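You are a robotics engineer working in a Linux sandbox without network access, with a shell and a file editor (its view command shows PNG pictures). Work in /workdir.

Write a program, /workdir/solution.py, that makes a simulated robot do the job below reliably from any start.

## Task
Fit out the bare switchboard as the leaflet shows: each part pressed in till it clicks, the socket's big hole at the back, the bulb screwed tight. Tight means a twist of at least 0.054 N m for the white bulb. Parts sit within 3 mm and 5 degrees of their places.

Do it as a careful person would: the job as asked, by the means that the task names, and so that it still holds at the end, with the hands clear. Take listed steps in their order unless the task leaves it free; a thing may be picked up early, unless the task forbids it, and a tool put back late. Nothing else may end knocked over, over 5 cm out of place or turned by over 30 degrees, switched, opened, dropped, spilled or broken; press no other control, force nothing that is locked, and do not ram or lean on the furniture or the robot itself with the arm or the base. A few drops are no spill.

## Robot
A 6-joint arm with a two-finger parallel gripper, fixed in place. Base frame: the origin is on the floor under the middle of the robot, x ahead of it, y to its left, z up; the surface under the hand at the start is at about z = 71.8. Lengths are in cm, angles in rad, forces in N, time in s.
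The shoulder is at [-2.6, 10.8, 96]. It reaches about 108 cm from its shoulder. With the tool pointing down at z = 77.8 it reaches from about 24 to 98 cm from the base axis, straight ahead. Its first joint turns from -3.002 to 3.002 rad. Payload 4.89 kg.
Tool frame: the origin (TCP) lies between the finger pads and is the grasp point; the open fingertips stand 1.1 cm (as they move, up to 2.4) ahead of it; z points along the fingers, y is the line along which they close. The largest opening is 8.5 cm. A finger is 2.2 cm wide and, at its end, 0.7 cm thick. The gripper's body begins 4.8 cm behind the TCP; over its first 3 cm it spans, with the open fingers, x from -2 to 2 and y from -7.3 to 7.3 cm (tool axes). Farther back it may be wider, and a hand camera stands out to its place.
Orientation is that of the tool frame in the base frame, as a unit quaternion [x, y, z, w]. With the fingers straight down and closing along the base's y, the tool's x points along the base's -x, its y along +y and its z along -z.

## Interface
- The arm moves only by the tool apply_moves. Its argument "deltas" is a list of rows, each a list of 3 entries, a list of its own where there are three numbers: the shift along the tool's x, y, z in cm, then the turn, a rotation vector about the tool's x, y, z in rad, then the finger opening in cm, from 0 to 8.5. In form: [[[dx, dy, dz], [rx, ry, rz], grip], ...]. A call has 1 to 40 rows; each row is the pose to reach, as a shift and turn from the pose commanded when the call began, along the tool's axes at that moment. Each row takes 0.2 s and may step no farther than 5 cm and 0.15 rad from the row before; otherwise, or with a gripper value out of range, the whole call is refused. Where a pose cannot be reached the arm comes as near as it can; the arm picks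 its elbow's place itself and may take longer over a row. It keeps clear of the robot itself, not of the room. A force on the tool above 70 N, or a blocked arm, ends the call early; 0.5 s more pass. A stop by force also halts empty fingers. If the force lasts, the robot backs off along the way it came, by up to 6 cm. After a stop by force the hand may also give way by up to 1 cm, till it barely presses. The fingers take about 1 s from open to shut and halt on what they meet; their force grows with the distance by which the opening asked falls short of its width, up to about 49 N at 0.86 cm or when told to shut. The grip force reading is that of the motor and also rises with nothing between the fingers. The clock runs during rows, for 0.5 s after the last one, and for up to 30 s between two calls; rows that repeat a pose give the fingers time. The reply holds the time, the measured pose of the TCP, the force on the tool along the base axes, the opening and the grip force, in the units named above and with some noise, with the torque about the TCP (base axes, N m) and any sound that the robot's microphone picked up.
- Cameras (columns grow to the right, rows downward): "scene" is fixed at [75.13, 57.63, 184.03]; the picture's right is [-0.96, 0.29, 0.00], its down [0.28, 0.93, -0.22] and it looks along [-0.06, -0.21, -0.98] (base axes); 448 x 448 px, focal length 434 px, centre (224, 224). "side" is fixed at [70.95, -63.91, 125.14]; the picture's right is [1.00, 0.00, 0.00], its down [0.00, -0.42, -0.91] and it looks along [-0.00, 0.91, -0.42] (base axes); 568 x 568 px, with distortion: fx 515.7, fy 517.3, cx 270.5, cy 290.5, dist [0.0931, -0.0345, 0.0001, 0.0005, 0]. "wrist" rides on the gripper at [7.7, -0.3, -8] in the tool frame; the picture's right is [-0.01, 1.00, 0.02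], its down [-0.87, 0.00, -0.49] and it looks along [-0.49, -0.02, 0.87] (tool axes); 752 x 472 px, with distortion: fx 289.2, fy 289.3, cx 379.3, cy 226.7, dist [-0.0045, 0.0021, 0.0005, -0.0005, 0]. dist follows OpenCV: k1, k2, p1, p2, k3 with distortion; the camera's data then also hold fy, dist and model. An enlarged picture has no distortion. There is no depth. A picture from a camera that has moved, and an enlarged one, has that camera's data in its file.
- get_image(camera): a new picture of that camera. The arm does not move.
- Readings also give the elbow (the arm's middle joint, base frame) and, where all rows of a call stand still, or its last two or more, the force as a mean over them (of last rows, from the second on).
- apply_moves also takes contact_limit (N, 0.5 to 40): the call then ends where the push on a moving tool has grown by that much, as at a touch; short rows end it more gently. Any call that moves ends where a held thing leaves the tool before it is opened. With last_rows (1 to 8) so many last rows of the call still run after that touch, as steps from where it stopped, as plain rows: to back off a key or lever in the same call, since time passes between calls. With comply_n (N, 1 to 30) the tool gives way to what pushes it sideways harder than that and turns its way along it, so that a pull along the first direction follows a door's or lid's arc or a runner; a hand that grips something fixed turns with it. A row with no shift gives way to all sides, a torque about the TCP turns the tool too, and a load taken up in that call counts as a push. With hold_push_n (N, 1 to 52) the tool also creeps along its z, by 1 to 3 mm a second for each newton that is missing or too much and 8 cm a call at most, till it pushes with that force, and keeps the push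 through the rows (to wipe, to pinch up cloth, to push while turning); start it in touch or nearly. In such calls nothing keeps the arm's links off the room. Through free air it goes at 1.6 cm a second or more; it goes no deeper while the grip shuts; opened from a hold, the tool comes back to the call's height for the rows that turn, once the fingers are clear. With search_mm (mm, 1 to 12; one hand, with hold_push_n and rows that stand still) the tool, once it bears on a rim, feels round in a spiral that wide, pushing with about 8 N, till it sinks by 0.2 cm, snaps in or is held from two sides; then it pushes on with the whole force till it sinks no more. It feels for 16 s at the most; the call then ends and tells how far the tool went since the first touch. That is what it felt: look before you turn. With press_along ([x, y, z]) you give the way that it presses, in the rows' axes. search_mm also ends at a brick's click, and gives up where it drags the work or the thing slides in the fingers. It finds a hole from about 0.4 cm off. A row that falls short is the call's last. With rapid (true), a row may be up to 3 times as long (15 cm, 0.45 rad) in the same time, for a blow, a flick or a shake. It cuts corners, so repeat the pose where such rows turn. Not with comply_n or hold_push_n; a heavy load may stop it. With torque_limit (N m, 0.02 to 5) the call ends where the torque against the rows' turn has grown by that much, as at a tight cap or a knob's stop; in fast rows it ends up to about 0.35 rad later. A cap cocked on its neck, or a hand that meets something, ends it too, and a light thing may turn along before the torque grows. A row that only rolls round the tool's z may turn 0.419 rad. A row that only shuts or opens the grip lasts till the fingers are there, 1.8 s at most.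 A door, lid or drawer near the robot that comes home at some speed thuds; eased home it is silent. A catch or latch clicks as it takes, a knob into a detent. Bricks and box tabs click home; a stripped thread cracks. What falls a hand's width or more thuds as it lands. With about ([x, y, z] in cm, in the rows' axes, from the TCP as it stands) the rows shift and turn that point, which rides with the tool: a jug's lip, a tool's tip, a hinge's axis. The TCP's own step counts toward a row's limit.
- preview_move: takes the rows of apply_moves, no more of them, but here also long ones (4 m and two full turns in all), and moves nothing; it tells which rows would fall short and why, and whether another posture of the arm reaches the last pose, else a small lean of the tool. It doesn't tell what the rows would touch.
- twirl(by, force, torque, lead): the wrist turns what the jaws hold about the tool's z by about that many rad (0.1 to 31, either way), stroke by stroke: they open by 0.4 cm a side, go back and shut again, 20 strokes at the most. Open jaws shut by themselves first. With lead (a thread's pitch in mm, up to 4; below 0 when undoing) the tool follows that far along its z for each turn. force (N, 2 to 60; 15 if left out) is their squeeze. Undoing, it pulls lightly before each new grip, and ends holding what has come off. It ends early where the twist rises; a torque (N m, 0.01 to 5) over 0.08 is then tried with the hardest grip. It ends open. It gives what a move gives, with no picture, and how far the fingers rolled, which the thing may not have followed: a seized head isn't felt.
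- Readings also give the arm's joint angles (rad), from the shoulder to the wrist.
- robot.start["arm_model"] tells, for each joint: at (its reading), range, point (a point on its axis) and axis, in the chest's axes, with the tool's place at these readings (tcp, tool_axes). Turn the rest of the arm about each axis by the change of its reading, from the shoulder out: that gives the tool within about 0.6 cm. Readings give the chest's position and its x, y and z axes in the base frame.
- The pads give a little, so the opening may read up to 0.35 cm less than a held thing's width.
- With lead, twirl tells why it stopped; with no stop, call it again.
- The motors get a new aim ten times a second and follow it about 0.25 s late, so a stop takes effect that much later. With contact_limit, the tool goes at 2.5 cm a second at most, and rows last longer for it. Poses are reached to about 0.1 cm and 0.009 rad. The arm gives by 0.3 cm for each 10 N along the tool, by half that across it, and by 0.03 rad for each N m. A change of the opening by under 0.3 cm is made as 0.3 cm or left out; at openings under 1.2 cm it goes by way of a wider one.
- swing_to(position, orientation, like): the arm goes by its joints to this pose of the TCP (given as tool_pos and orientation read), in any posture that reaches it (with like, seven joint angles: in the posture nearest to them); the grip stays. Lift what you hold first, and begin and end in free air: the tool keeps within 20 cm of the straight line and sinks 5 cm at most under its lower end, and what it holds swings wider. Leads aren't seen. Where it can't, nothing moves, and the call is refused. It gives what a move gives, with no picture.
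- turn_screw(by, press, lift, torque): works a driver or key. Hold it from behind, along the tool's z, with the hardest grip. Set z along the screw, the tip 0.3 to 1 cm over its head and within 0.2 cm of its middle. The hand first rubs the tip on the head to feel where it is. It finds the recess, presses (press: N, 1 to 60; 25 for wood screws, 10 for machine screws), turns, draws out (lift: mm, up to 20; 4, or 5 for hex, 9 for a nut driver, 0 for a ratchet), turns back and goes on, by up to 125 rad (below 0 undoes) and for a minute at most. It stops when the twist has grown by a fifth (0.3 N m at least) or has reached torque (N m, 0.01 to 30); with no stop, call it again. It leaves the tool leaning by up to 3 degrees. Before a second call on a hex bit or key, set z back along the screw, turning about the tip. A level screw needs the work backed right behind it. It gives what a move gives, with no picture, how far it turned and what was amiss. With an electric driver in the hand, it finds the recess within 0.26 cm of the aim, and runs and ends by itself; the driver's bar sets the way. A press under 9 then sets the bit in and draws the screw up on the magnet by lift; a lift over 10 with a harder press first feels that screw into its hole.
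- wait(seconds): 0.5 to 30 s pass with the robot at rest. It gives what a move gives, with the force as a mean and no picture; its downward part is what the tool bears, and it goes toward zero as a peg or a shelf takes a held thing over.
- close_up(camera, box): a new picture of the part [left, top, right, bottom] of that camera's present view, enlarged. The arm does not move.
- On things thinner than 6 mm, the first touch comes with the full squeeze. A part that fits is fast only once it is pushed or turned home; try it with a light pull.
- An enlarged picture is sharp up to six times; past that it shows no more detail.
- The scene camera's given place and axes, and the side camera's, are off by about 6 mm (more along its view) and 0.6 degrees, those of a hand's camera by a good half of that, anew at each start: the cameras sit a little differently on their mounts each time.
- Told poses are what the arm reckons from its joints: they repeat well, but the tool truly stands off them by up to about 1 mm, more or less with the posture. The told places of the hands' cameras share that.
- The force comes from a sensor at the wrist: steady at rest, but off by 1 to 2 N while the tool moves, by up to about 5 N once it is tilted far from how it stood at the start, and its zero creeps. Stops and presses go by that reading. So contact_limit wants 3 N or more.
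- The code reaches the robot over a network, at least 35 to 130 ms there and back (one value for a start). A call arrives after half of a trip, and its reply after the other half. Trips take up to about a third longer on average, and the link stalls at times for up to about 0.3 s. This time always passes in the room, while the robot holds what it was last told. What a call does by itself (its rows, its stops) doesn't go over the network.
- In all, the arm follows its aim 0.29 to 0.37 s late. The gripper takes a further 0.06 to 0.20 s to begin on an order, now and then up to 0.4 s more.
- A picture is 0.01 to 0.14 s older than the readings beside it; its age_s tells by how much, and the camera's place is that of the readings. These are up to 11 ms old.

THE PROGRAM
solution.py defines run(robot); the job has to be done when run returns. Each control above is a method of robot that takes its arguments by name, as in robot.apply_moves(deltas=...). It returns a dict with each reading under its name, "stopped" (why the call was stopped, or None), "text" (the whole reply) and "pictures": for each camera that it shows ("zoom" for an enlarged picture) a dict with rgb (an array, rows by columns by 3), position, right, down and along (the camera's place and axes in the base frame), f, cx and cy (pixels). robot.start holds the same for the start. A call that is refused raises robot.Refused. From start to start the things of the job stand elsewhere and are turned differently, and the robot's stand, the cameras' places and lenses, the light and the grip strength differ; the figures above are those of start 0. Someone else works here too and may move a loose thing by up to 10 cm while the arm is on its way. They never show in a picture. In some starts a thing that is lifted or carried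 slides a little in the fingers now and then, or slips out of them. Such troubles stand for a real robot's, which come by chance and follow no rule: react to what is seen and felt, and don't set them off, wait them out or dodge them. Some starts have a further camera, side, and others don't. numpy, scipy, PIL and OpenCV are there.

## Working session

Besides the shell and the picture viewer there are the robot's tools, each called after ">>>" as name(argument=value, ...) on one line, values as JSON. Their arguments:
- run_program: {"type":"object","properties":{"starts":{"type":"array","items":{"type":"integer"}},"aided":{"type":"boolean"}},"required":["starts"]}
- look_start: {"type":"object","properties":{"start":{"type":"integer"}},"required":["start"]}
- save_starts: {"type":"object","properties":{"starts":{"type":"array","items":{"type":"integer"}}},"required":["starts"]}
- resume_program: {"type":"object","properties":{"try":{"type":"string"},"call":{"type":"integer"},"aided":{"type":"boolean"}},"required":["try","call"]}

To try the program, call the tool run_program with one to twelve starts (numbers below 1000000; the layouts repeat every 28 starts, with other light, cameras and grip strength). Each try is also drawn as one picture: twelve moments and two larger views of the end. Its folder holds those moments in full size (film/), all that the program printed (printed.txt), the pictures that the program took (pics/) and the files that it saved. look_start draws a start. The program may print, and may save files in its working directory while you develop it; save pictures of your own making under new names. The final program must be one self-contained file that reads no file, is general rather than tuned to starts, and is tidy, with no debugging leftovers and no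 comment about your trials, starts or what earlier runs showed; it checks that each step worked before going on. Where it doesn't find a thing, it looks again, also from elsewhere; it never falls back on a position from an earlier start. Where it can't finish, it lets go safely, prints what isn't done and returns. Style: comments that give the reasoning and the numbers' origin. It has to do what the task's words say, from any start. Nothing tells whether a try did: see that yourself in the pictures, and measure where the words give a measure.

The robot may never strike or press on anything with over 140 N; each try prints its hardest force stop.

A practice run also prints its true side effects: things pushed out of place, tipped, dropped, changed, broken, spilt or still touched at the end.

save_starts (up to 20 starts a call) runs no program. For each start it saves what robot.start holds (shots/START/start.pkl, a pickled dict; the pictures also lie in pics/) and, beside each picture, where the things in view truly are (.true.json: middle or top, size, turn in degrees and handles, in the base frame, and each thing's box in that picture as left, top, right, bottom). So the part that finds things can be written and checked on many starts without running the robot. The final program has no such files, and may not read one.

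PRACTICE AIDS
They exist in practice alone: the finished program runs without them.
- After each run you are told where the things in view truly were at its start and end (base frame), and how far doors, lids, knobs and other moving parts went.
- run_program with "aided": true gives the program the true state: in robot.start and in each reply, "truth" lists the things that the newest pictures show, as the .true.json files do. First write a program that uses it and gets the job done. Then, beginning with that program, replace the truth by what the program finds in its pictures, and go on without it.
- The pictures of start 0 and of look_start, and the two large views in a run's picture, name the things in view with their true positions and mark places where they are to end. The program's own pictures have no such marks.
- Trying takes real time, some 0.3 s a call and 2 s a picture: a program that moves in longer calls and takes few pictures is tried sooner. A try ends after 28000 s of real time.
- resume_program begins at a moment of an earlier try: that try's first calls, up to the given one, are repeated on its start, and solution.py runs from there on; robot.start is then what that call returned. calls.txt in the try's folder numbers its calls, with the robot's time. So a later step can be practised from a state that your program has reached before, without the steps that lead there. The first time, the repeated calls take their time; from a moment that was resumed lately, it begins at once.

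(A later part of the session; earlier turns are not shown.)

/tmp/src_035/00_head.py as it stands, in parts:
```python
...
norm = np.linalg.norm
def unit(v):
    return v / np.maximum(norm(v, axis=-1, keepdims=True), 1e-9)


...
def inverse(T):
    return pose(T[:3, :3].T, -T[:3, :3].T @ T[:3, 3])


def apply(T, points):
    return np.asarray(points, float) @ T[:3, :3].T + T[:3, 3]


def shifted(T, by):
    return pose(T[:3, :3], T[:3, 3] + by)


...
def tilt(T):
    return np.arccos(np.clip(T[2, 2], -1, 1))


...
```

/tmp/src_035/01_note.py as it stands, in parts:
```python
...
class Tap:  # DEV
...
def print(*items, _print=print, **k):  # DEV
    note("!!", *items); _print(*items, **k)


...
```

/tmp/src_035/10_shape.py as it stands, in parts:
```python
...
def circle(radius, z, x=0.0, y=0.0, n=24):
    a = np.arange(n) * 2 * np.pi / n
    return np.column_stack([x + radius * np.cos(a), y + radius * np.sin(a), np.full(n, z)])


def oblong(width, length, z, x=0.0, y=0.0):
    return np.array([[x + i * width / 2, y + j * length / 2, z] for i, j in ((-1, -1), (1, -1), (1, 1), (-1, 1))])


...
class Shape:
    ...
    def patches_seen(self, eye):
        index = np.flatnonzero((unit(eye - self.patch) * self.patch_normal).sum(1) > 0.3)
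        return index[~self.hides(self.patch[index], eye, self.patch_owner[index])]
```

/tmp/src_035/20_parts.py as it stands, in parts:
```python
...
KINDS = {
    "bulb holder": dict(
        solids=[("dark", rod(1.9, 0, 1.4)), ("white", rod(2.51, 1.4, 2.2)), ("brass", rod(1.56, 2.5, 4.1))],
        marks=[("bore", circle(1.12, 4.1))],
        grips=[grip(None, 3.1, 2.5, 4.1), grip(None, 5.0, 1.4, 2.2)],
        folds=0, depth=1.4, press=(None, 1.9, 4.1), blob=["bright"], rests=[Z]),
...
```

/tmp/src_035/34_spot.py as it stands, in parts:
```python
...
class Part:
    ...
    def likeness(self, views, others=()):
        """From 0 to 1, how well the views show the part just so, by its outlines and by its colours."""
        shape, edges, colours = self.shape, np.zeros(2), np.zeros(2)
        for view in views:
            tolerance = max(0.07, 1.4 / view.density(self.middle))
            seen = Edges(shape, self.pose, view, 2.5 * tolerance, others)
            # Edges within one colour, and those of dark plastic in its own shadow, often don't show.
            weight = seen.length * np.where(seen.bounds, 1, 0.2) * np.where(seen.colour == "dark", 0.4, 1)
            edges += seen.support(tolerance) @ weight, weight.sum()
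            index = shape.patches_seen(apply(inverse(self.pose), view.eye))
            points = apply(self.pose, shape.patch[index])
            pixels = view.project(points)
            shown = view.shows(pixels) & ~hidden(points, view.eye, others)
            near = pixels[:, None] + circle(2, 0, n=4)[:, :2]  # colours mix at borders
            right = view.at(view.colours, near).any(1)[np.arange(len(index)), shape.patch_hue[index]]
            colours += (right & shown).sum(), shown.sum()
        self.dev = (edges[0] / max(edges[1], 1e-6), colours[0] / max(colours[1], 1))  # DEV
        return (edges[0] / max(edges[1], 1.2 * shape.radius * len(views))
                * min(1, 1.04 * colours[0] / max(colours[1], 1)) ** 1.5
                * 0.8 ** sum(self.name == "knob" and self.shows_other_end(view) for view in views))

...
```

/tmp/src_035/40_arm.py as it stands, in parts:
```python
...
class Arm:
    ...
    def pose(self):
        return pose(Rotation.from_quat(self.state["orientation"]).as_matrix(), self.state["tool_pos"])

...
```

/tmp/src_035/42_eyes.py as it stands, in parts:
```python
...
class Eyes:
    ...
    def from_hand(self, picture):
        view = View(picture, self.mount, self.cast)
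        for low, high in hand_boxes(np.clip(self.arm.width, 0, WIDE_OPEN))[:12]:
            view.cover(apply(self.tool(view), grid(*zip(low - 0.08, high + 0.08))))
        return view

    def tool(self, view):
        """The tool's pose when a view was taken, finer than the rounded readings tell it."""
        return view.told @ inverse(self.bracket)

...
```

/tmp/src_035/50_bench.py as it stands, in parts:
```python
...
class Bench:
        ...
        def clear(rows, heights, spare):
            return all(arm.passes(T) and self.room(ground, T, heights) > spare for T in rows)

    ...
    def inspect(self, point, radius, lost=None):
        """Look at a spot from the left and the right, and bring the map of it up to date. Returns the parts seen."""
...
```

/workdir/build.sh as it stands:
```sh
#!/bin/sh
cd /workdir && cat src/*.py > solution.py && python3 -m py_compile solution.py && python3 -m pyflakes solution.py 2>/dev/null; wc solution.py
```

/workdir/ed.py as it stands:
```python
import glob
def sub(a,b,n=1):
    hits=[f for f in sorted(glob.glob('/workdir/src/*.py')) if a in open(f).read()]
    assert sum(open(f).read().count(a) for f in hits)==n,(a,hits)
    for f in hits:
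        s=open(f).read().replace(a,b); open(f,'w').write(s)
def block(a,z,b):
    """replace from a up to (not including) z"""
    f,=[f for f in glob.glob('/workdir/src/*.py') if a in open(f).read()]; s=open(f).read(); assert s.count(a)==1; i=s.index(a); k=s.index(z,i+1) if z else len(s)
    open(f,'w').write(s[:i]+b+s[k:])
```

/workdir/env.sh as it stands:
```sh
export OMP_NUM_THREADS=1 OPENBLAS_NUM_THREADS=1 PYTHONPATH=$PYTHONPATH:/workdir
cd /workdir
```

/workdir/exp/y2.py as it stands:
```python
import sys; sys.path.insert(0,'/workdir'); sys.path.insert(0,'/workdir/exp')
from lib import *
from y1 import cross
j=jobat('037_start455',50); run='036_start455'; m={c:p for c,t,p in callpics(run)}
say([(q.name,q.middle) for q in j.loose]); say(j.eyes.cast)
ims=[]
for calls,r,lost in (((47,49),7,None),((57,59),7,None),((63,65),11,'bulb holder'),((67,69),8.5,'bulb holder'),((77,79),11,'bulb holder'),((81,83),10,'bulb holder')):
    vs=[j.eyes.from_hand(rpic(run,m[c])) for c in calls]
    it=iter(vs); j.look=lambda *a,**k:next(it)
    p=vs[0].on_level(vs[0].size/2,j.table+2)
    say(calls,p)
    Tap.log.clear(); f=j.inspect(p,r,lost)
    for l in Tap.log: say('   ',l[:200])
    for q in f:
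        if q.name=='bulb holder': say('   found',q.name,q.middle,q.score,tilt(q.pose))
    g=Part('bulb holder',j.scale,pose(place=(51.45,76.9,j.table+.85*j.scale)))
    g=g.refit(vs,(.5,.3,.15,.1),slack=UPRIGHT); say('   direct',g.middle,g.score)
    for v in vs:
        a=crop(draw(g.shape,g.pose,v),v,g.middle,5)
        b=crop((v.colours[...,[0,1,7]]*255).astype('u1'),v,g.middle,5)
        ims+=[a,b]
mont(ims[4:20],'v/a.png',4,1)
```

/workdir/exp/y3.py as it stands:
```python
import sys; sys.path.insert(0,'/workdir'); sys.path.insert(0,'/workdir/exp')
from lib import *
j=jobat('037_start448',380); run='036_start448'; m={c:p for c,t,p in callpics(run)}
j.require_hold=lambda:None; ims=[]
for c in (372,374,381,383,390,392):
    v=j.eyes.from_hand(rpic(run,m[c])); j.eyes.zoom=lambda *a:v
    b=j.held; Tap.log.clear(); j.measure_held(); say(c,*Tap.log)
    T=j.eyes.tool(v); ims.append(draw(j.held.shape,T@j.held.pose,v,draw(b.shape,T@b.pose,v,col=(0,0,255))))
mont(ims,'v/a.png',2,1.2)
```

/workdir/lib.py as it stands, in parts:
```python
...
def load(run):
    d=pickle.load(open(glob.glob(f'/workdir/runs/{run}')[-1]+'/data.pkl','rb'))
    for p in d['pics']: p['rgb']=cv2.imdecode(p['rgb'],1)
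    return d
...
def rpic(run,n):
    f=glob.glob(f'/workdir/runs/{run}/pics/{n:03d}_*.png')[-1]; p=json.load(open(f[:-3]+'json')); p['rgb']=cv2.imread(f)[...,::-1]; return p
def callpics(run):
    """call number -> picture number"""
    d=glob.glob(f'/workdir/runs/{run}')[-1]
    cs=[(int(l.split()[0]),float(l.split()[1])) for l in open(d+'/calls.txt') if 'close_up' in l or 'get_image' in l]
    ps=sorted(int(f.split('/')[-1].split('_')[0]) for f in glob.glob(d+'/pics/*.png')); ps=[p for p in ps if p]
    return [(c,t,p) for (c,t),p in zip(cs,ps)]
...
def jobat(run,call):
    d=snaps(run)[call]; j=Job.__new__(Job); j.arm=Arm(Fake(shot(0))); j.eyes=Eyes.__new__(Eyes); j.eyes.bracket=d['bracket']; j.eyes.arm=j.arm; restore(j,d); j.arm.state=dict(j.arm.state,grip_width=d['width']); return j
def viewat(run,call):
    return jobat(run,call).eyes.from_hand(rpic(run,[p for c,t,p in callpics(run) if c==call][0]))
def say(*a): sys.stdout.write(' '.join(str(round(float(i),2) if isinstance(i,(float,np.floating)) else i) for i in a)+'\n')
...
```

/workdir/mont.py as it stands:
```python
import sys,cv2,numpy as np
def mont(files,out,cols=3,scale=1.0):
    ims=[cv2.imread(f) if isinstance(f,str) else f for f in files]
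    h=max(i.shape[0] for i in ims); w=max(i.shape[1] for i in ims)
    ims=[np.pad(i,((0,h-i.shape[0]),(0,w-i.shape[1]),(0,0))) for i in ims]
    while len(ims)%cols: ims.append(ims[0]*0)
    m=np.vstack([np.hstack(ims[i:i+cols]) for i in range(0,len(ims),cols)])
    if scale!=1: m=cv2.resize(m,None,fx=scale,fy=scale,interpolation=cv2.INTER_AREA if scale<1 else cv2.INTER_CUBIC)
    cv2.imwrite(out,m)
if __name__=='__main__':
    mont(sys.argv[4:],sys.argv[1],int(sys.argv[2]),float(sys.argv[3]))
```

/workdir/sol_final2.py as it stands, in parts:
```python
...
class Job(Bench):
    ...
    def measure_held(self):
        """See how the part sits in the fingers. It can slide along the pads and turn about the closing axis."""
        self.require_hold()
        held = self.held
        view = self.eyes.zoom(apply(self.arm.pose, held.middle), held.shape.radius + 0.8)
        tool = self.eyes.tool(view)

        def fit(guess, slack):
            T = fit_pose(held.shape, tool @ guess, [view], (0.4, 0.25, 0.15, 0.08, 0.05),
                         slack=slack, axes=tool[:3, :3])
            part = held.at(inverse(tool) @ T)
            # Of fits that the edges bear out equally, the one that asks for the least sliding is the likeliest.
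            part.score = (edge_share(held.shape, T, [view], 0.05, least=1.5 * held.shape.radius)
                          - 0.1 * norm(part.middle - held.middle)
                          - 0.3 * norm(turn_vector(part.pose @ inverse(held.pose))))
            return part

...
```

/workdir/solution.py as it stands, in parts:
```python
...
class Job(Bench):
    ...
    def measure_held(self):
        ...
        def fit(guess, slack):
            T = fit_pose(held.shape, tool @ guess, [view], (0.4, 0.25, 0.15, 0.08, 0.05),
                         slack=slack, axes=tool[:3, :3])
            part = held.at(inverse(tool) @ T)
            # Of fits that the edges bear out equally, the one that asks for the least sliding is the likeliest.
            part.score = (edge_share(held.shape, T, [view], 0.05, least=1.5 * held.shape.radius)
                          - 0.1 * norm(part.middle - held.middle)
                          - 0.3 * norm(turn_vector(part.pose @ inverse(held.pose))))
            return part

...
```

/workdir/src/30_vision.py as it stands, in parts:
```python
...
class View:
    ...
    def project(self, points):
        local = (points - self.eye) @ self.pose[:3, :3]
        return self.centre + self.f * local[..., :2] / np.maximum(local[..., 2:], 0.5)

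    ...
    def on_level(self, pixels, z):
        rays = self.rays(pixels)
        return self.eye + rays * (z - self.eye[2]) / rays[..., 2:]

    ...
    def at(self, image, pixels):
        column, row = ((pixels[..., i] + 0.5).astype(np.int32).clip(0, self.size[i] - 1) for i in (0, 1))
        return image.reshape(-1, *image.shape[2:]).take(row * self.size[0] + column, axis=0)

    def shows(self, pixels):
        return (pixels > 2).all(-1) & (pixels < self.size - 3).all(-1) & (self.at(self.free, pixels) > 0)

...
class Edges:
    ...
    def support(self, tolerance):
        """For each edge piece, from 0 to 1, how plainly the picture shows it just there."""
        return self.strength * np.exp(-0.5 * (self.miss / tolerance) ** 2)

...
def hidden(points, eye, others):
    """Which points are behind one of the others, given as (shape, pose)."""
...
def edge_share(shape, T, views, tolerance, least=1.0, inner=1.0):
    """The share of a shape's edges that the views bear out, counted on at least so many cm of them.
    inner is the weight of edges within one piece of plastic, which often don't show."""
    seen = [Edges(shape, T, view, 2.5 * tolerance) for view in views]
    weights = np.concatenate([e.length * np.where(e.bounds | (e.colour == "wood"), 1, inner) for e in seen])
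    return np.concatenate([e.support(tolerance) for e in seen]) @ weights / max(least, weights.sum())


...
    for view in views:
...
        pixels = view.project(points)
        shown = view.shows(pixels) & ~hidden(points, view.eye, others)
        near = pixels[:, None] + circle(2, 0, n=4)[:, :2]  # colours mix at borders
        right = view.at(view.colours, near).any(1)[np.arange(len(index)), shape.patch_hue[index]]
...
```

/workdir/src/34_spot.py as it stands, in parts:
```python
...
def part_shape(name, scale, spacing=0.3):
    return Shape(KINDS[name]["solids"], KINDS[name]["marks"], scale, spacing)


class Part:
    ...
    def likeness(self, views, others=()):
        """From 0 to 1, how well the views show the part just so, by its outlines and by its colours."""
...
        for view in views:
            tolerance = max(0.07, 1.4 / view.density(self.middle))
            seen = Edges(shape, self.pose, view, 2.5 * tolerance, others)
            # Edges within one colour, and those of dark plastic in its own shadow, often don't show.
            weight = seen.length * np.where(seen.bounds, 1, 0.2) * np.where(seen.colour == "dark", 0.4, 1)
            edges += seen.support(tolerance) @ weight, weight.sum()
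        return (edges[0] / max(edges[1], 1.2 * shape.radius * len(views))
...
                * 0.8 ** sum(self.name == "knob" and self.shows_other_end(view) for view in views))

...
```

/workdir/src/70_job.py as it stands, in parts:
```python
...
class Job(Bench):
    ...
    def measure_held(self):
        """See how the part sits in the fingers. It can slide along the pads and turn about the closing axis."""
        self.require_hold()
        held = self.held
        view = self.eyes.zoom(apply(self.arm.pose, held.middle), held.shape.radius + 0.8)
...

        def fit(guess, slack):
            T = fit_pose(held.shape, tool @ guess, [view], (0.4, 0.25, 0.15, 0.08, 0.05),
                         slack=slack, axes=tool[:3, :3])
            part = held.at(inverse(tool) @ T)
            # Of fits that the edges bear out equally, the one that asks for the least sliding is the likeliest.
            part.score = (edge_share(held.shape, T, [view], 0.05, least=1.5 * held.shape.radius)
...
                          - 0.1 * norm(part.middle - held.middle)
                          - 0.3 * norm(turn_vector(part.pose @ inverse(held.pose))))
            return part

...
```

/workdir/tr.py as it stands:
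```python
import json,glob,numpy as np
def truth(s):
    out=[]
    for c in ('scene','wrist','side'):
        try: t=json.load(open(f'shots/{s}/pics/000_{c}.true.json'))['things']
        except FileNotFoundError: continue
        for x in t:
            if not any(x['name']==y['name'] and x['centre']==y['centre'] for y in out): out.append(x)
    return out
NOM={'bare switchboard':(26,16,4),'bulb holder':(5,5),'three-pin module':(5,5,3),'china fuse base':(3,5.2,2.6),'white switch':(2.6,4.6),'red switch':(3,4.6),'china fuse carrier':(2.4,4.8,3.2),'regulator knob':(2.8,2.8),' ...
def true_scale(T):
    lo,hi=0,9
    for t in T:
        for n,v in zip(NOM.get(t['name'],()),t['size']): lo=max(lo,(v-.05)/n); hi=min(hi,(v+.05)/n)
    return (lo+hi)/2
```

View /workdir/v/a.png

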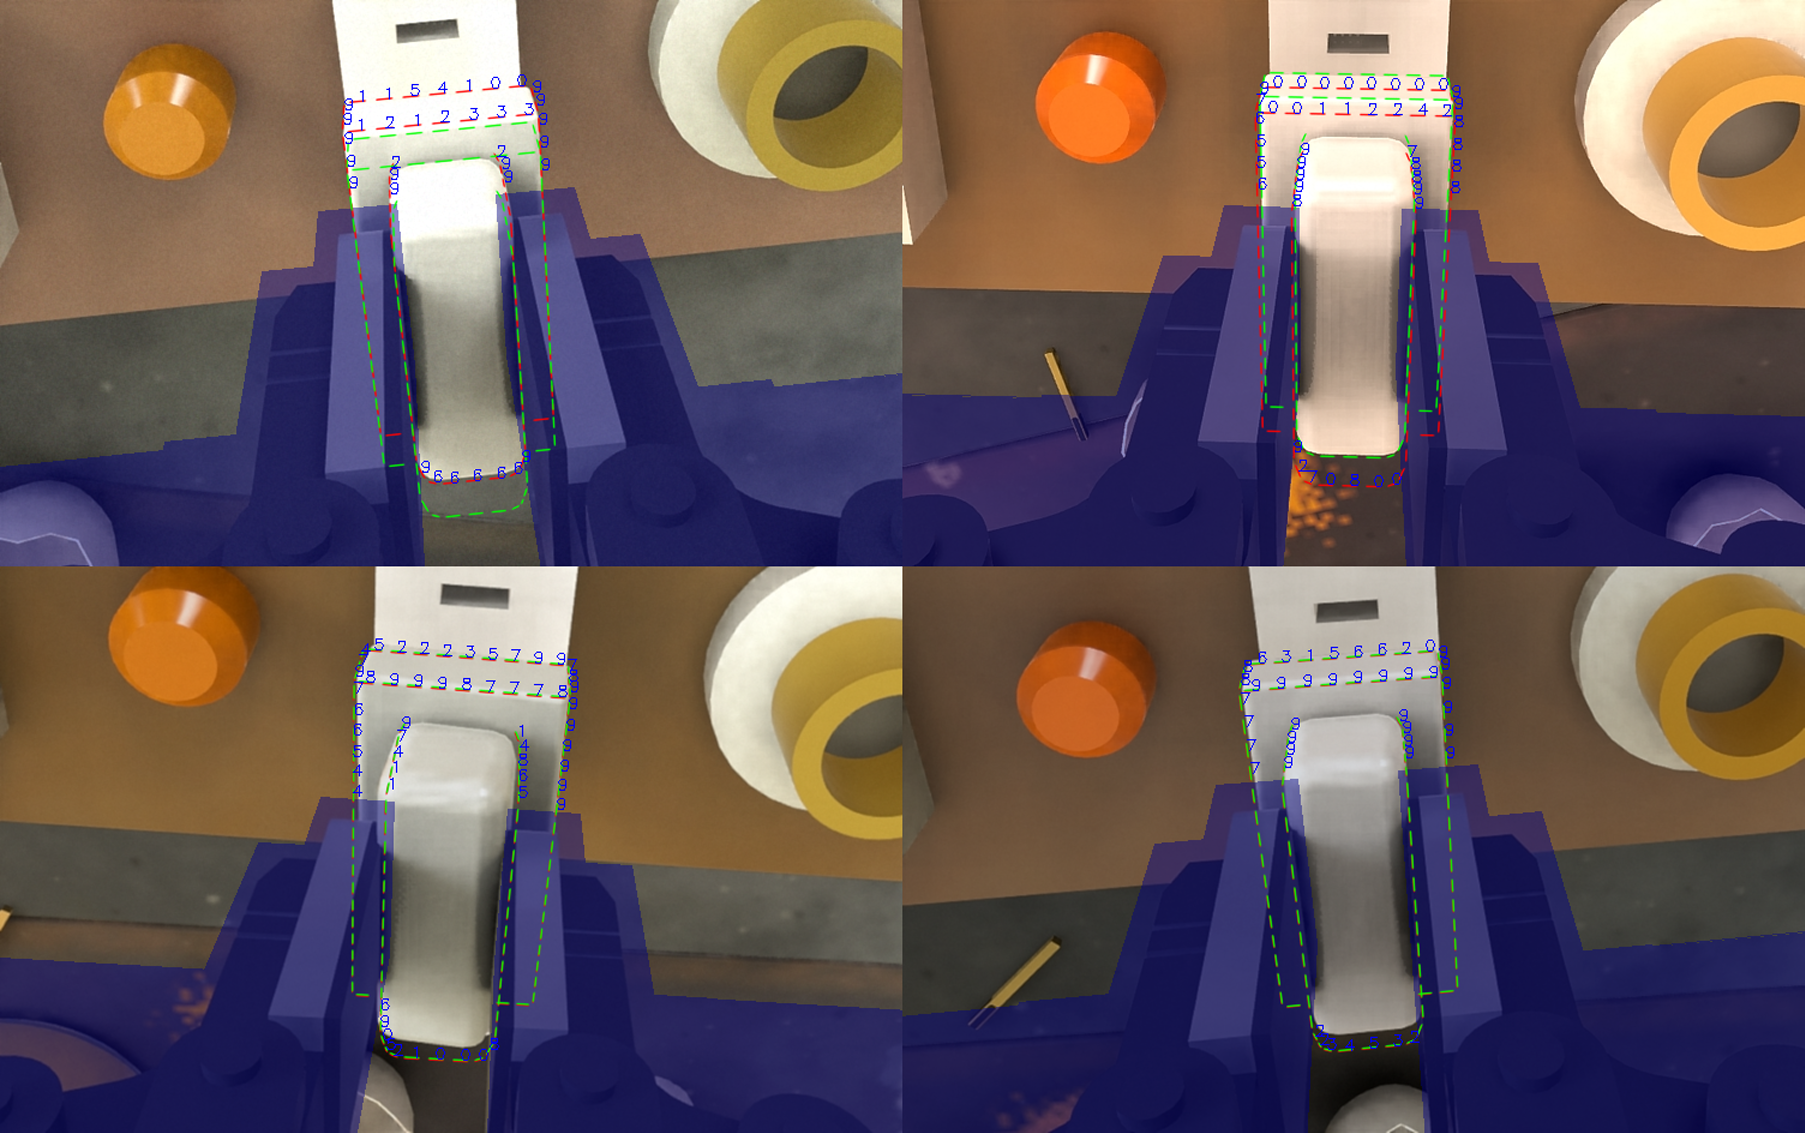

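```bash
cd /workdir && . ./env.sh && cat /tmp/y4_0.txt | tail -6; grep -n "dull_ground" src/*.py; python3 - <<'E'
from ed import *
sub('''        shape, edges, colours = self.shape, np.zeros(2), np.zeros(2)
''','''        shape, edges = self.shape, np.zeros(2)
''')
block('''            index = shape.patches_seen(apply(inverse(self.pose), view.eye))
''','''        return (edges[0]''','')
sub('''1.04 * colours[0] / max(colours[1], 1)) ** 1.5''','''1.04 * colour_share(shape, self.pose, views, others)) ** 1.5''')
sub('''    return np.concatenate([e.support(tolerance) for e in seen]) @ weights / max(least, weights.sum())
''','''    return np.concatenate([e.support(tolerance) for e in seen]) @ weights / max(least, weights.sum())


def colour_share(shape, T, views, others=()):
    """The share of a shape's visible faces that have their own colour in the views."""
    counts = np.zeros(2)
    for view in views:
        index = shape.patches_seen(apply(inverse(T), view.eye))
        points = apply(T, shape.patch[index])
        pixels = view.project(points)
        shown = view.shows(pixels) & ~hidden(points, view.eye, others)
        near = pixels[:, None] + circle(2, 0, n=4)[:, :2]  # colours mix at borders
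        right = view.at(view.colours, near).any(1)[np.arange(len(index)), shape.patch_hue[index]]
        counts += (right & shown).sum(), shown.sum()
    return counts[0] / max(counts[1], 1)
''')
sub('''        tool = self.eyes.tool(view)

        def fit(guess, slack):
''','''        tool, fine = self.eyes.tool(view), part_shape(held.name, self.scale, 0.1)
        colours = colour_share(fine, tool @ held.pose, [view])

        def fit(guess, slack):
''')
sub('''                          - 0.1 * norm(part.middle - held.middle)
''','''                          - KC * max(0, colours - colour_share(fine, T, [view]))
                          - 0.1 * norm(part.middle - held.middle)
''')
E
cat > exp/y7.py <<'E'
"""all held parts: variants of measure_held under made-up slides"""
exec(open('lib.py').read())
import os, functools as ft
snaps=ft.lru_cache(1)(snaps)
def one(j,v,h,dull,kc):
    globals()['KC']=kc; v.dull_ground=dull; j.eyes.zoom=lambda *a:v; j.require_hold=lambda:None; j.held=h; Tap.log.clear(); j.measure_held(); return j.held
out=[]; rng=np.random.default_rng(0)
for r in sorted(glob.glob('runs/03[01357]*'))[int(sys.argv[1])::2]:
    run=os.path.basename(r); L=open(r+'/log.txt').read().splitlines()
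    for k,l in enumerate(L[:-1]):
        if ' held ' in l and ' board ' in L[k+1]:
            c=int(l.split()[0]); j=jobat(run,c+1); h=j.held
            if h.name!='fuse carrier' and rng.random()>.3: continue
            v=viewat(run,c); down=-unit(j.eyes.tool(v)[2,:3]*[1,0,1])
            for var in ((True,0),(False,0),(False,2),(True,2)):
                e=[float(norm(one(j,v,h.at(shifted(h.pose,-d)),*var).pose[:3,3]-h.pose[:3,3])) for d in (0*Z,.5*down,.9*down,.4*X)]
                out.append((run,c,h.name,var,e))
    pickle.dump(out,open(f'/tmp/y7_{sys.argv[1]}.pkl','wb'))
E
pkill -f y4.py; (python3 exp/y7.py 0 > /tmp/y7_0.txt 2>&1 &) ; python3 exp/y7.py 1; sleep 20; cat /tmp/y7_0.txt
```

```text
033_start399 21 [46.84 46.64]
033_start403 18 [28.3  28.12]
033_start407 18 [27.62 27.38]
033_start409 21 [49.83 49.29]
035_start424 19 [32.86 32.6 ]
035_start443 21 [70.7  70.81]
src/30_vision.py:24:        self.dull_ground = True
src/30_vision.py:154:        expected = np.isin(self.colour, ("dark", "hole")).astype(int) - (self.colour == "white") * view.dull_ground
Traceback (most recent call last):
  File "/workdir/exp/y7.py", line 14, in <module>
    v=viewat(run,c); down=-unit(j.eyes.tool(v)[2,:3]*[1,0,1])
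  File "<string>", line 42, in viewat
IndexError: list index out of range
```

```bash
cd /workdir && . ./env.sh && sed -i "s/if h.name!='fuse carrier' and rng.random()>.3: continue/if h is None or c not in [x for x,_,_ in callpics(run)] or h.name!='fuse carrier' and rng.random()>.3: continue/" exp/y7.py; pgrep -f y7.py; cat /tmp/y7_0.txt; (nohup python3 exp/y7.py 1 > /tmp/y7_1.txt 2>&1 &); sleep 560; cat > exp/y8.py <<'E'
import pickle,numpy as np,collections
o=sum((pickle.load(open(f'/tmp/y7_{i}.pkl','rb')) for i in (0,1)),[])
d=collections.defaultdict(list)
for run,c,n,var,e in o: d[n,var].append(e)
for (n,var),e in sorted(d.items()): e=np.array(e); print(n.ljust(14),var,len(e),(e>.3).sum(0),np.round(e.mean(0),2))
E
python3 exp/y8.py; pgrep -f y7.py; cat /tmp/y7_?.txt
```

```text
Traceback (most recent call last):
  File "/workdir/exp/y7.py", line 14, in <module>
    v=viewat(run,c); down=-unit(j.eyes.tool(v)[2,:3]*[1,0,1])
  File "<string>", line 42, in viewat
IndexError: list index out of range
adaptor        (False, 0) 10 [0 0 0 0] [0.01 0.09 0.06 0.12]
adaptor        (False, 2) 10 [0 0 0 0] [0.01 0.09 0.06 0.12]
adaptor        (True, 0) 10 [0 0 0 0] [0.01 0.09 0.06 0.12]
adaptor        (True, 2) 10 [0 0 0 0] [0.01 0.09 0.06 0.12]
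bulb           (False, 0) 2 [0 0 0 0] [0.01 0.07 0.09 0.09]
bulb           (False, 2) 2 [0 0 0 0] [0.01 0.08 0.05 0.09]
bulb           (True, 0) 2 [0 0 0 0] [0.   0.07 0.09 0.09]
bulb           (True, 2) 2 [0 0 0 0] [0.   0.08 0.04 0.09]
bulb holder    (False, 0) 6 [0 0 0 0] [0.   0.02 0.02 0.02]
bulb holder    (False, 2) 6 [0 0 0 0] [0.   0.02 0.02 0.02]
bulb holder    (True, 0) 6 [0 0 0 0] [0.   0.02 0.02 0.02]
bulb holder    (True, 2) 6 [0 0 0 0] [0.   0.02 0.02 0.02]
fuse base      (False, 0) 7 [0 0 0 0] [0.01 0.03 0.03 0.05]
fuse base      (False, 2) 7 [0 0 0 0] [0.01 0.03 0.03 0.05]
fuse base      (True, 0) 7 [0 0 0 0] [0.01 0.03 0.02 0.05]
fuse base      (True, 2) 7 [0 0 0 0] [0.01 0.03 0.03 0.05]
fuse carrier   (False, 0) 23 [ 0  2 12 16] [0.01 0.18 0.54 0.35]
fuse carrier   (False, 2) 23 [ 0  1 12 14] [0.01 0.14 0.54 0.3 ]
fuse carrier   (True, 0) 23 [ 0  4  8 10] [0.01 0.22 0.39 0.23]
fuse carrier   (True, 2) 23 [0 2 8 9] [0.01 0.16 0.39 0.19]
knob           (False, 0) 3 [0 0 0 0] [0.   0.03 0.07 0.04]
knob           (False, 2) 3 [0 0 0 0] [0.   0.03 0.07 0.04]
knob           (True, 0) 3 [0 0 0 0] [0.   0.03 0.07 0.04]
knob           (True, 2) 3 [0 0 0 0] [0.   0.03 0.07 0.04]
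pilot lamp     (False, 0) 13 [0 0 0 0] [0.01 0.1  0.1  0.08]
pilot lamp     (False, 2) 13 [0 0 0 0] [0.01 0.1  0.1  0.08]
pilot lamp     (True, 0) 13 [0 0 0 0] [0.01 0.1  0.1  0.08]
pilot lamp     (True, 2) 13 [0 0 0 0] [0.01 0.1  0.1  0.08]
red switch     (False, 0) 7 [0 0 0 0] [0.   0.04 0.03 0.03]
red switch     (False, 2) 7 [0 0 0 0] [0.   0.04 0.03 0.03]
red switch     (True, 0) 7 [0 0 0 0] [0.   0.04 0.04 0.05]
red switch     (True, 2) 7 [0 0 0 0] [0.   0.04 0.04 0.05]
regulator      (False, 0) 4 [0 0 0 0] [0.01 0.02 0.03 0.02]
regulator      (False, 2) 4 [0 0 0 0] [0.01 0.02 0.03 0.02]
regulator      (True, 0) 4 [0 0 0 0] [0.01 0.01 0.03 0.02]
regulator      (True, 2) 4 [0 0 0 0] [0.01 0.01 0.03 0.02]
socket         (False, 0) 6 [0 0 0 0] [0.   0.02 0.02 0.04]
socket         (False, 2) 6 [0 0 0 0] [0.   0.02 0.02 0.04]
socket         (True, 0) 6 [0 0 0 0] [0.   0.02 0.02 0.04]
socket         (True, 2) 6 [0 0 0 0] [0.   0.02 0.02 0.04]
white switch   (False, 0) 11 [0 0 0 0] [0.   0.03 0.03 0.06]
white switch   (False, 2) 11 [0 0 0 0] [0.   0.03 0.03 0.06]
white switch   (True, 0) 11 [0 0 0 0] [0.   0.03 0.04 0.04]
white switch   (True, 2) 11 [0 0 0 0] [0.   0.03 0.04 0.04]
Traceback (most recent call last):
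  File "/workdir/exp/y7.py", line 14, in <module>
    v=viewat(run,c); down=-unit(j.eyes.tool(v)[2,:3]*[1,0,1])
  File "<string>", line 42, in viewat
IndexError: list index out of range
```

```bash
cd /workdir && . ./env.sh && cat > exp/y9.py <<'E'
"""held carrier: variants"""
exec(open('lib.py').read())
import os, functools as ft
snaps=ft.lru_cache(1)(snaps)
if int(sys.argv[1]): KINDS['fuse carrier']['marks']=[("crease", oblong(1.4, 4.03, 1.76))]
def one(j,v,h,dull,kc):
    globals()['KC']=kc; v.dull_ground=dull; j.eyes.zoom=lambda *a:v; j.require_hold=lambda:None; j.held=h; Tap.log.clear(); j.measure_held(); return j.held
cases=[]
j=jobat('037_start448',381); m={c:p for c,t,p in callpics('036_start448')}; cases.append(('036_448',374,j,j.eyes.from_hand(rpic('036_start448',m[374]))))
for r in sorted(glob.glob('runs/03[01357]*')):
    run=os.path.basename(r); L=open(r+'/log.txt').read().split('== fuse carrier')[1].split('== knob')[0].splitlines()
    for k,l in enumerate(L[:-1]):
        if ' held ' in l and ' board ' in L[k+1]:
            c=int(l.split()[0]); cases.append((run,c,jobat(run,c+1),viewat(run,c)))
hs=[c[2].held for c in cases]
for var in ((True,2),(False,2),(True,0)):
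    E=[];S=[]
    for (run,c,j,v),h in zip(cases,hs):
        E.append([float(norm(one(j,v,h.at(shifted(h.pose,-d)),*var).pose[:3,3]-h.pose[:3,3])) for d in (.5*Z,-.5*Z,.4*X,-.4*X,0*Z)]); S.append(float(Tap.log[-1].split()[2]))
    E=np.array(E); say(sys.argv[1],var,len(E),(E>.3).sum(0),E.mean(0),np.sort(S)[:6]); sys.stdout.flush()
E
(python3 exp/y9.py 0 > /tmp/y9_0.txt 2>&1 &) ; timeout 570 python3 exp/y9.py 1; cat /tmp/y9_0.txt
```

```text
1 (True, 2) 45 [14 12 25 13  1] [0.3  0.21 0.33 0.23 0.03] [0.47 0.49 0.53 0.54 0.56 0.58]
1 (False, 2) 45 [ 8  9 20  7  0] [0.21 0.17 0.27 0.17 0.01] [0.52 0.57 0.62 0.63 0.63 0.64]
1 (True, 0) 45 [20 12 29 16  2] [0.42 0.21 0.45 0.34 0.05] [0.49 0.54 0.54 0.55 0.57 0.6 ]
0 (True, 2) 45 [ 7 10 22  8  0] [0.19 0.16 0.23 0.17 0.01] [0.57 0.57 0.58 0.6  0.66 0.67]
0 (False, 2) 45 [ 3  8 27  6  0] [0.14 0.15 0.28 0.15 0.01] [0.6  0.66 0.7  0.7  0.73 0.73]
0 (True, 0) 45 [12 10 25  9  1] [0.28 0.16 0.29 0.23 0.03] [0.57 0.58 0.59 0.61 0.66 0.68]
```

```bash
cd /workdir && . ./env.sh && python3 - <<'E'
from ed import *
sub('''        tool, fine = self.eyes.tool(view), part_shape(held.name, self.scale, 0.1)
''','''        view.dull_ground = held.name != "fuse carrier"  # that one is seen against its base, which may be brighter
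        tool, fine = self.eyes.tool(view), part_shape(held.name, self.scale, 0.1)
''')
sub('- KC * max(0','- 2 * max(0')
sub('''            # Of fits that the edges bear out equally, the one that asks for the least sliding is the likeliest.
''','''            # Of fits that the edges bear out equally, the likeliest loses no colour and asks for the least sliding.
''')
E
./build.sh; python3 lint.py; python3 arity.py | grep -v "np\."; diff <(cat /tmp/src_035/*.py) solution.py; cp solution.py sol_038.py; python3 exp/y3.py; python3 exp/y2.py | grep seen
```

```text
  2383  15946 128380 solution.py
unused ['_', '__getattr__', 'dev']
unknown attrs ['_replace', 'b64decode', 'close_up', 'cost', 'equations', 'format_exc', 'frame', 'get_image', 'grasp', 'loads', 'max_bound', 'min_bound', 'neighbors', 'points', 'process_time', 'simplices', 'slack', 'target', 'volume', 'write', 'x']
428a429
>         self.dull_ground = True
450a452,458
>     def without(self, solids):
>         """The mask of the free pixels, less those that show one of these convex solids."""
>         mask = self.free.copy()
>         for corners in solids:
>             cv2.fillConvexPoly(mask, cv2.convexHull(np.clip(self.project(corners), -9000, 9000).astype(np.int32)), 0)
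>         return mask
> 
452,453c460
<         outline = cv2.convexHull(np.clip(self.project(corners), -9000, 9000).astype(np.int32))
<         cv2.fillConvexPoly(self.free, outline, 0)
---
>         self.free = self.without([corners])
551,552c558,559
<         # White plastic is brighter than what lies round it; dark plastic and holes are darker.
<         expected = np.isin(self.colour, ("dark", "hole")).astype(int) - (self.colour == "white")
---
>         # White plastic is brighter than a dull ground; dark plastic and holes are darker than any.
>         expected = np.isin(self.colour, ("dark", "hole")).astype(int) - (self.colour == "white") * view.dull_ground
616a624,637
> def colour_share(shape, T, views, others=()):
>     """The share of a shape's visible faces that have their own colour in the views."""
>     counts = np.zeros(2)
>     for view in views:
>         index = shape.patches_seen(apply(inverse(T), view.eye))
>         points = apply(T, shape.patch[index])
>         pixels = view.project(points)
>         shown = view.shows(pixels) & ~hidden(points, view.eye, others)
>         near = pixels[:, None] + circle(2, 0, n=4)[:, :2]  # colours mix at borders
>         right = view.at(view.colours, near).any(1)[np.arange(len(index)), shape.patch_hue[index]]
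>         counts += (right & shown).sum(), shown.sum()
>     return counts[0] / max(counts[1], 1)
> 
> 
751c772
<         shape, edges, colours = self.shape, np.zeros(2), np.zeros(2)
---
>         shape, edges = self.shape, np.zeros(2)
758,765d778
<             index = shape.patches_seen(apply(inverse(self.pose), view.eye))
<             points = apply(self.pose, shape.patch[index])
<             pixels = view.project(points)
<             shown = view.shows(pixels) & ~hidden(points, view.eye, others)
<             near = pixels[:, None] + circle(2, 0, n=4)[:, :2]  # colours mix at borders
<             right = view.at(view.colours, near).any(1)[np.arange(len(index)), shape.patch_hue[index]]
<             colours += (right & shown).sum(), shown.sum()
<         self.dev = (edges[0] / max(edges[1], 1e-6), colours[0] / max(colours[1], 1))  # DEV
767c780
<                 * min(1, 1.04 * colours[0] / max(colours[1], 1)) ** 1.5
---
>                 * min(1, 1.04 * colour_share(shape, self.pose, views, others)) ** 1.5
807,808c820,822
<     def blobs(self, middle, radius, cell=0.25):
<         """(colour, place) of each blob of a part's size that both views show within radius of middle."""
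---
>     def blobs(self, middle, radius, besides=(), cell=0.25):
>         """(colour, place) of each blob of a part's size that both views show within radius of middle,
>         besides these parts."""
816c830,832
<         hues = np.array([view.at(view.colours, view.project(places)) for view in self.views])
---
>         told = [apply(part.pose, rounded(corners, 0.25)) for part in besides for corners in part.shape.solids]
>         hues = np.array([view.at(view.colours * view.without(told)[..., None], view.project(places))
>                          for view in self.views])
909,910c925,926
<         found = [part for guess in expected for part in ranked(self.refine([guess], (0.3, 0.15, 0.1)))[:1]
<                  if part.score > SURE]
---
>         checked = [ranked(self.refine([guess], (0.3, 0.15, 0.1)))[0] for guess in expected]
>         found = [part for part in checked if part.score > SURE]
916c932,941
<         for colour, place in self.blobs(middle, radius):
---
>         def leads():
>             first = list(self.blobs(middle, radius))
>             yield from first
>             yield from ((part.kind["blob"][0], part.middle) for part in checked if part.score > LIKELY)
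>             # A faint blob, such as the holder's thin rim, makes no peak beside a strong one till that is left out.
>             for colour, place in self.blobs(middle, radius, [*found, *known]):
>                 if all(colour != other or norm(place - tried) > 1 for other, tried in first):
>                     yield colour, place
> 
>         for colour, place in leads():
1866c1891,1893
<         tool = self.eyes.tool(view)
---
>         view.dull_ground = held.name != "fuse carrier"  # that one is seen against its base, which may be brighter
>         tool, fine = self.eyes.tool(view), part_shape(held.name, self.scale, 0.1)
>         colours = colour_share(fine, tool @ held.pose, [view])
1872c1899
<             # Of fits that the edges bear out equally, the one that asks for the least sliding is the likeliest.
---
>             # Of fits that the edges bear out equally, the likeliest loses no colour and asks for the least sliding.
1873a1901
>                           - 2 * max(0, colours - colour_share(fine, T, [view]))
372 0     held 0.93 0.93 [0.02 0.   0.01] [ 0.  -0.  -0.1]
374 0     held 0.87 0.87 [ 0.01 -0.    0.  ] [ 0. -0. -0.]
381 0     held 0.9 0.9 [-0.  0. -0.] [0. 0. 0.]
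383 0     held 0.79 0.79 [-0.02  0.   -0.01] [-0.  0.  0.]
390 0     held 0.9 0.9 [0.01 0.   0.  ] [-0. -0.  0.]
392 0     held 0.77 0.77 [-0.01 -0.   -0.  ] [-0.  0.  0.]
    0     seen [('bulb holder', 0.94, 0)] 0
    0     seen [] 0
    0     seen [('adaptor', 0.88, 0), ('bulb holder', 0.8, 0)] 3
    0     seen [('adaptor', 0.82, 0), ('bulb holder', 0.75, 0)] 4
    0     seen [('adaptor', 0.85, 0), ('bulb holder', 0.77, 0), ('red switch', 0.75, 0), ('socket', 0.75, 0), ('regulator', 0.74, 0), ('bulb', 0.8, 0), ('fuse base', 0.74, 0), ('pilot lamp', 0.71, 89)] 4
    0     seen [('adaptor', 0.89, 0), ('bulb holder', 0.85, 0)] 6
```

```bash
cd /workdir && . ./env.sh && cat > exp/y10.py <<'E'
"""recall: each part's close look, with that part not expected"""
exec(open('lib.py').read())
import os, functools as ft
snaps=ft.lru_cache(1)(snaps)
for r in sorted(glob.glob('runs/03[01357]*'))[::-1][int(sys.argv[1])::2]:
    run=os.path.basename(r); L=open(r+'/log.txt').read().splitlines(); n=0; low=1
    for k,l in enumerate(L[:-1]):
        if ' == ' in l: name=' '.join(l.split()[2:-2])
        if ' seen [' in l and name in l and ' plan ' in L[k+1]:
            c=int(l.split()[0]); cs=[x for x,t,p in callpics(run) if x<=c][-2:]
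            j=jobat(run,c+1); vs=[viewat(run,x) for x in cs]; it=iter(vs); j.look=lambda *a,**k:next(it)
            p=np.mean([v.on_level(v.size/2,j.table+2.5) for v in vs],0)
            t=min((q for q in j.loose if q.name==name),key=lambda q:norm(q.middle-p)); j.loose.remove(t)
            f=[q for q in j.inspect(p,7) if q.name==name and norm(q.middle-t.middle)<.5]; n+=1
            if not f: say('   MISS',run,cs,name,round(np.degrees(tilt(t.pose))),Tap.log[-1])
            else: low=min(low,f[0].score)
    say(run,n,low); sys.stdout.flush()
E
(nohup python3 exp/y10.py 0 > /tmp/y10_0.txt 2>&1 &); (nohup python3 exp/y10.py 1 > /tmp/y10_1.txt 2>&1 &); sleep 5; while pgrep -f "exp/y10.py [01]$" >/dev/null; do sleep 5; done; cat /tmp/y10_?.txt
```

```text
Traceback (most recent call last):
  File "/workdir/exp/y10.py", line 9, in <module>
    if ' seen [' in l and name in l and ' plan ' in L[k+1]:
                          ^^^^
NameError: name 'name' is not defined
Traceback (most recent call last):
  File "/workdir/exp/y10.py", line 9, in <module>
    if ' seen [' in l and name in l and ' plan ' in L[k+1]:
                          ^^^^
NameError: name 'name' is not defined
```

```bash
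cd /workdir && . ./env.sh && sed -i "s/n=0; low=1$/n=0; low=1; name='-none-'/" exp/y10.py && (nohup python3 exp/y10.py 0 > /tmp/y10_0.txt 2>&1 &); cd /workdir; . ./env.sh; (nohup python3 exp/y10.py 1 > /tmp/y10_1.txt 2>&1 &); sleep 540; cat /tmp/y10_?.txt; pgrep -fa "exp/y10.py [01]$"
```

```text
037_start455 14 0.82
035_start446 15 0.82
035_start444 13 0.86
035_start440 15 0.77
033_start419 13 0.86
033_start408 19 0.79
033_start404 15 0.84
033_start400 15 0.83
033_start398 14 0.75
033_start393 14 0.85
031_start363 13 0.82
031_start357 12 0.85
031_start355 13 0.83
031_start352 14 0.86
031_start350 13 0.73
031_start348 17 0.68
030_start353 13 0.85
030_start345 13 0.82
030_start343 17 0.83
030_start341 12 0.81
030_start339 15 0.83
030_start337 13 0.87
037_start448 13 0.82
035_start445 15 0.87
035_start443 15 0.81
035_start424 15 0.78
033_start409 13 0.77
033_start407 13 0.84
033_start403 15 0.8
033_start399 14 0.85
033_start395 16 0.75
033_start392 13 0.84
031_start358 14 0.84
031_start356 17 0.73
031_start354 15 0.82
031_start351 14 0.87
031_start349 14 0.81
031_start347 15 0.86
030_start346 16 0.87
030_start344 15 0.79
030_start342 14 0.7
030_start340 15 0.79
030_start338 17 0.77
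030_start336 15 0.89
```

```bash
cd /workdir && cmp solution.py sol_038.py
```

```text
(no output)
```

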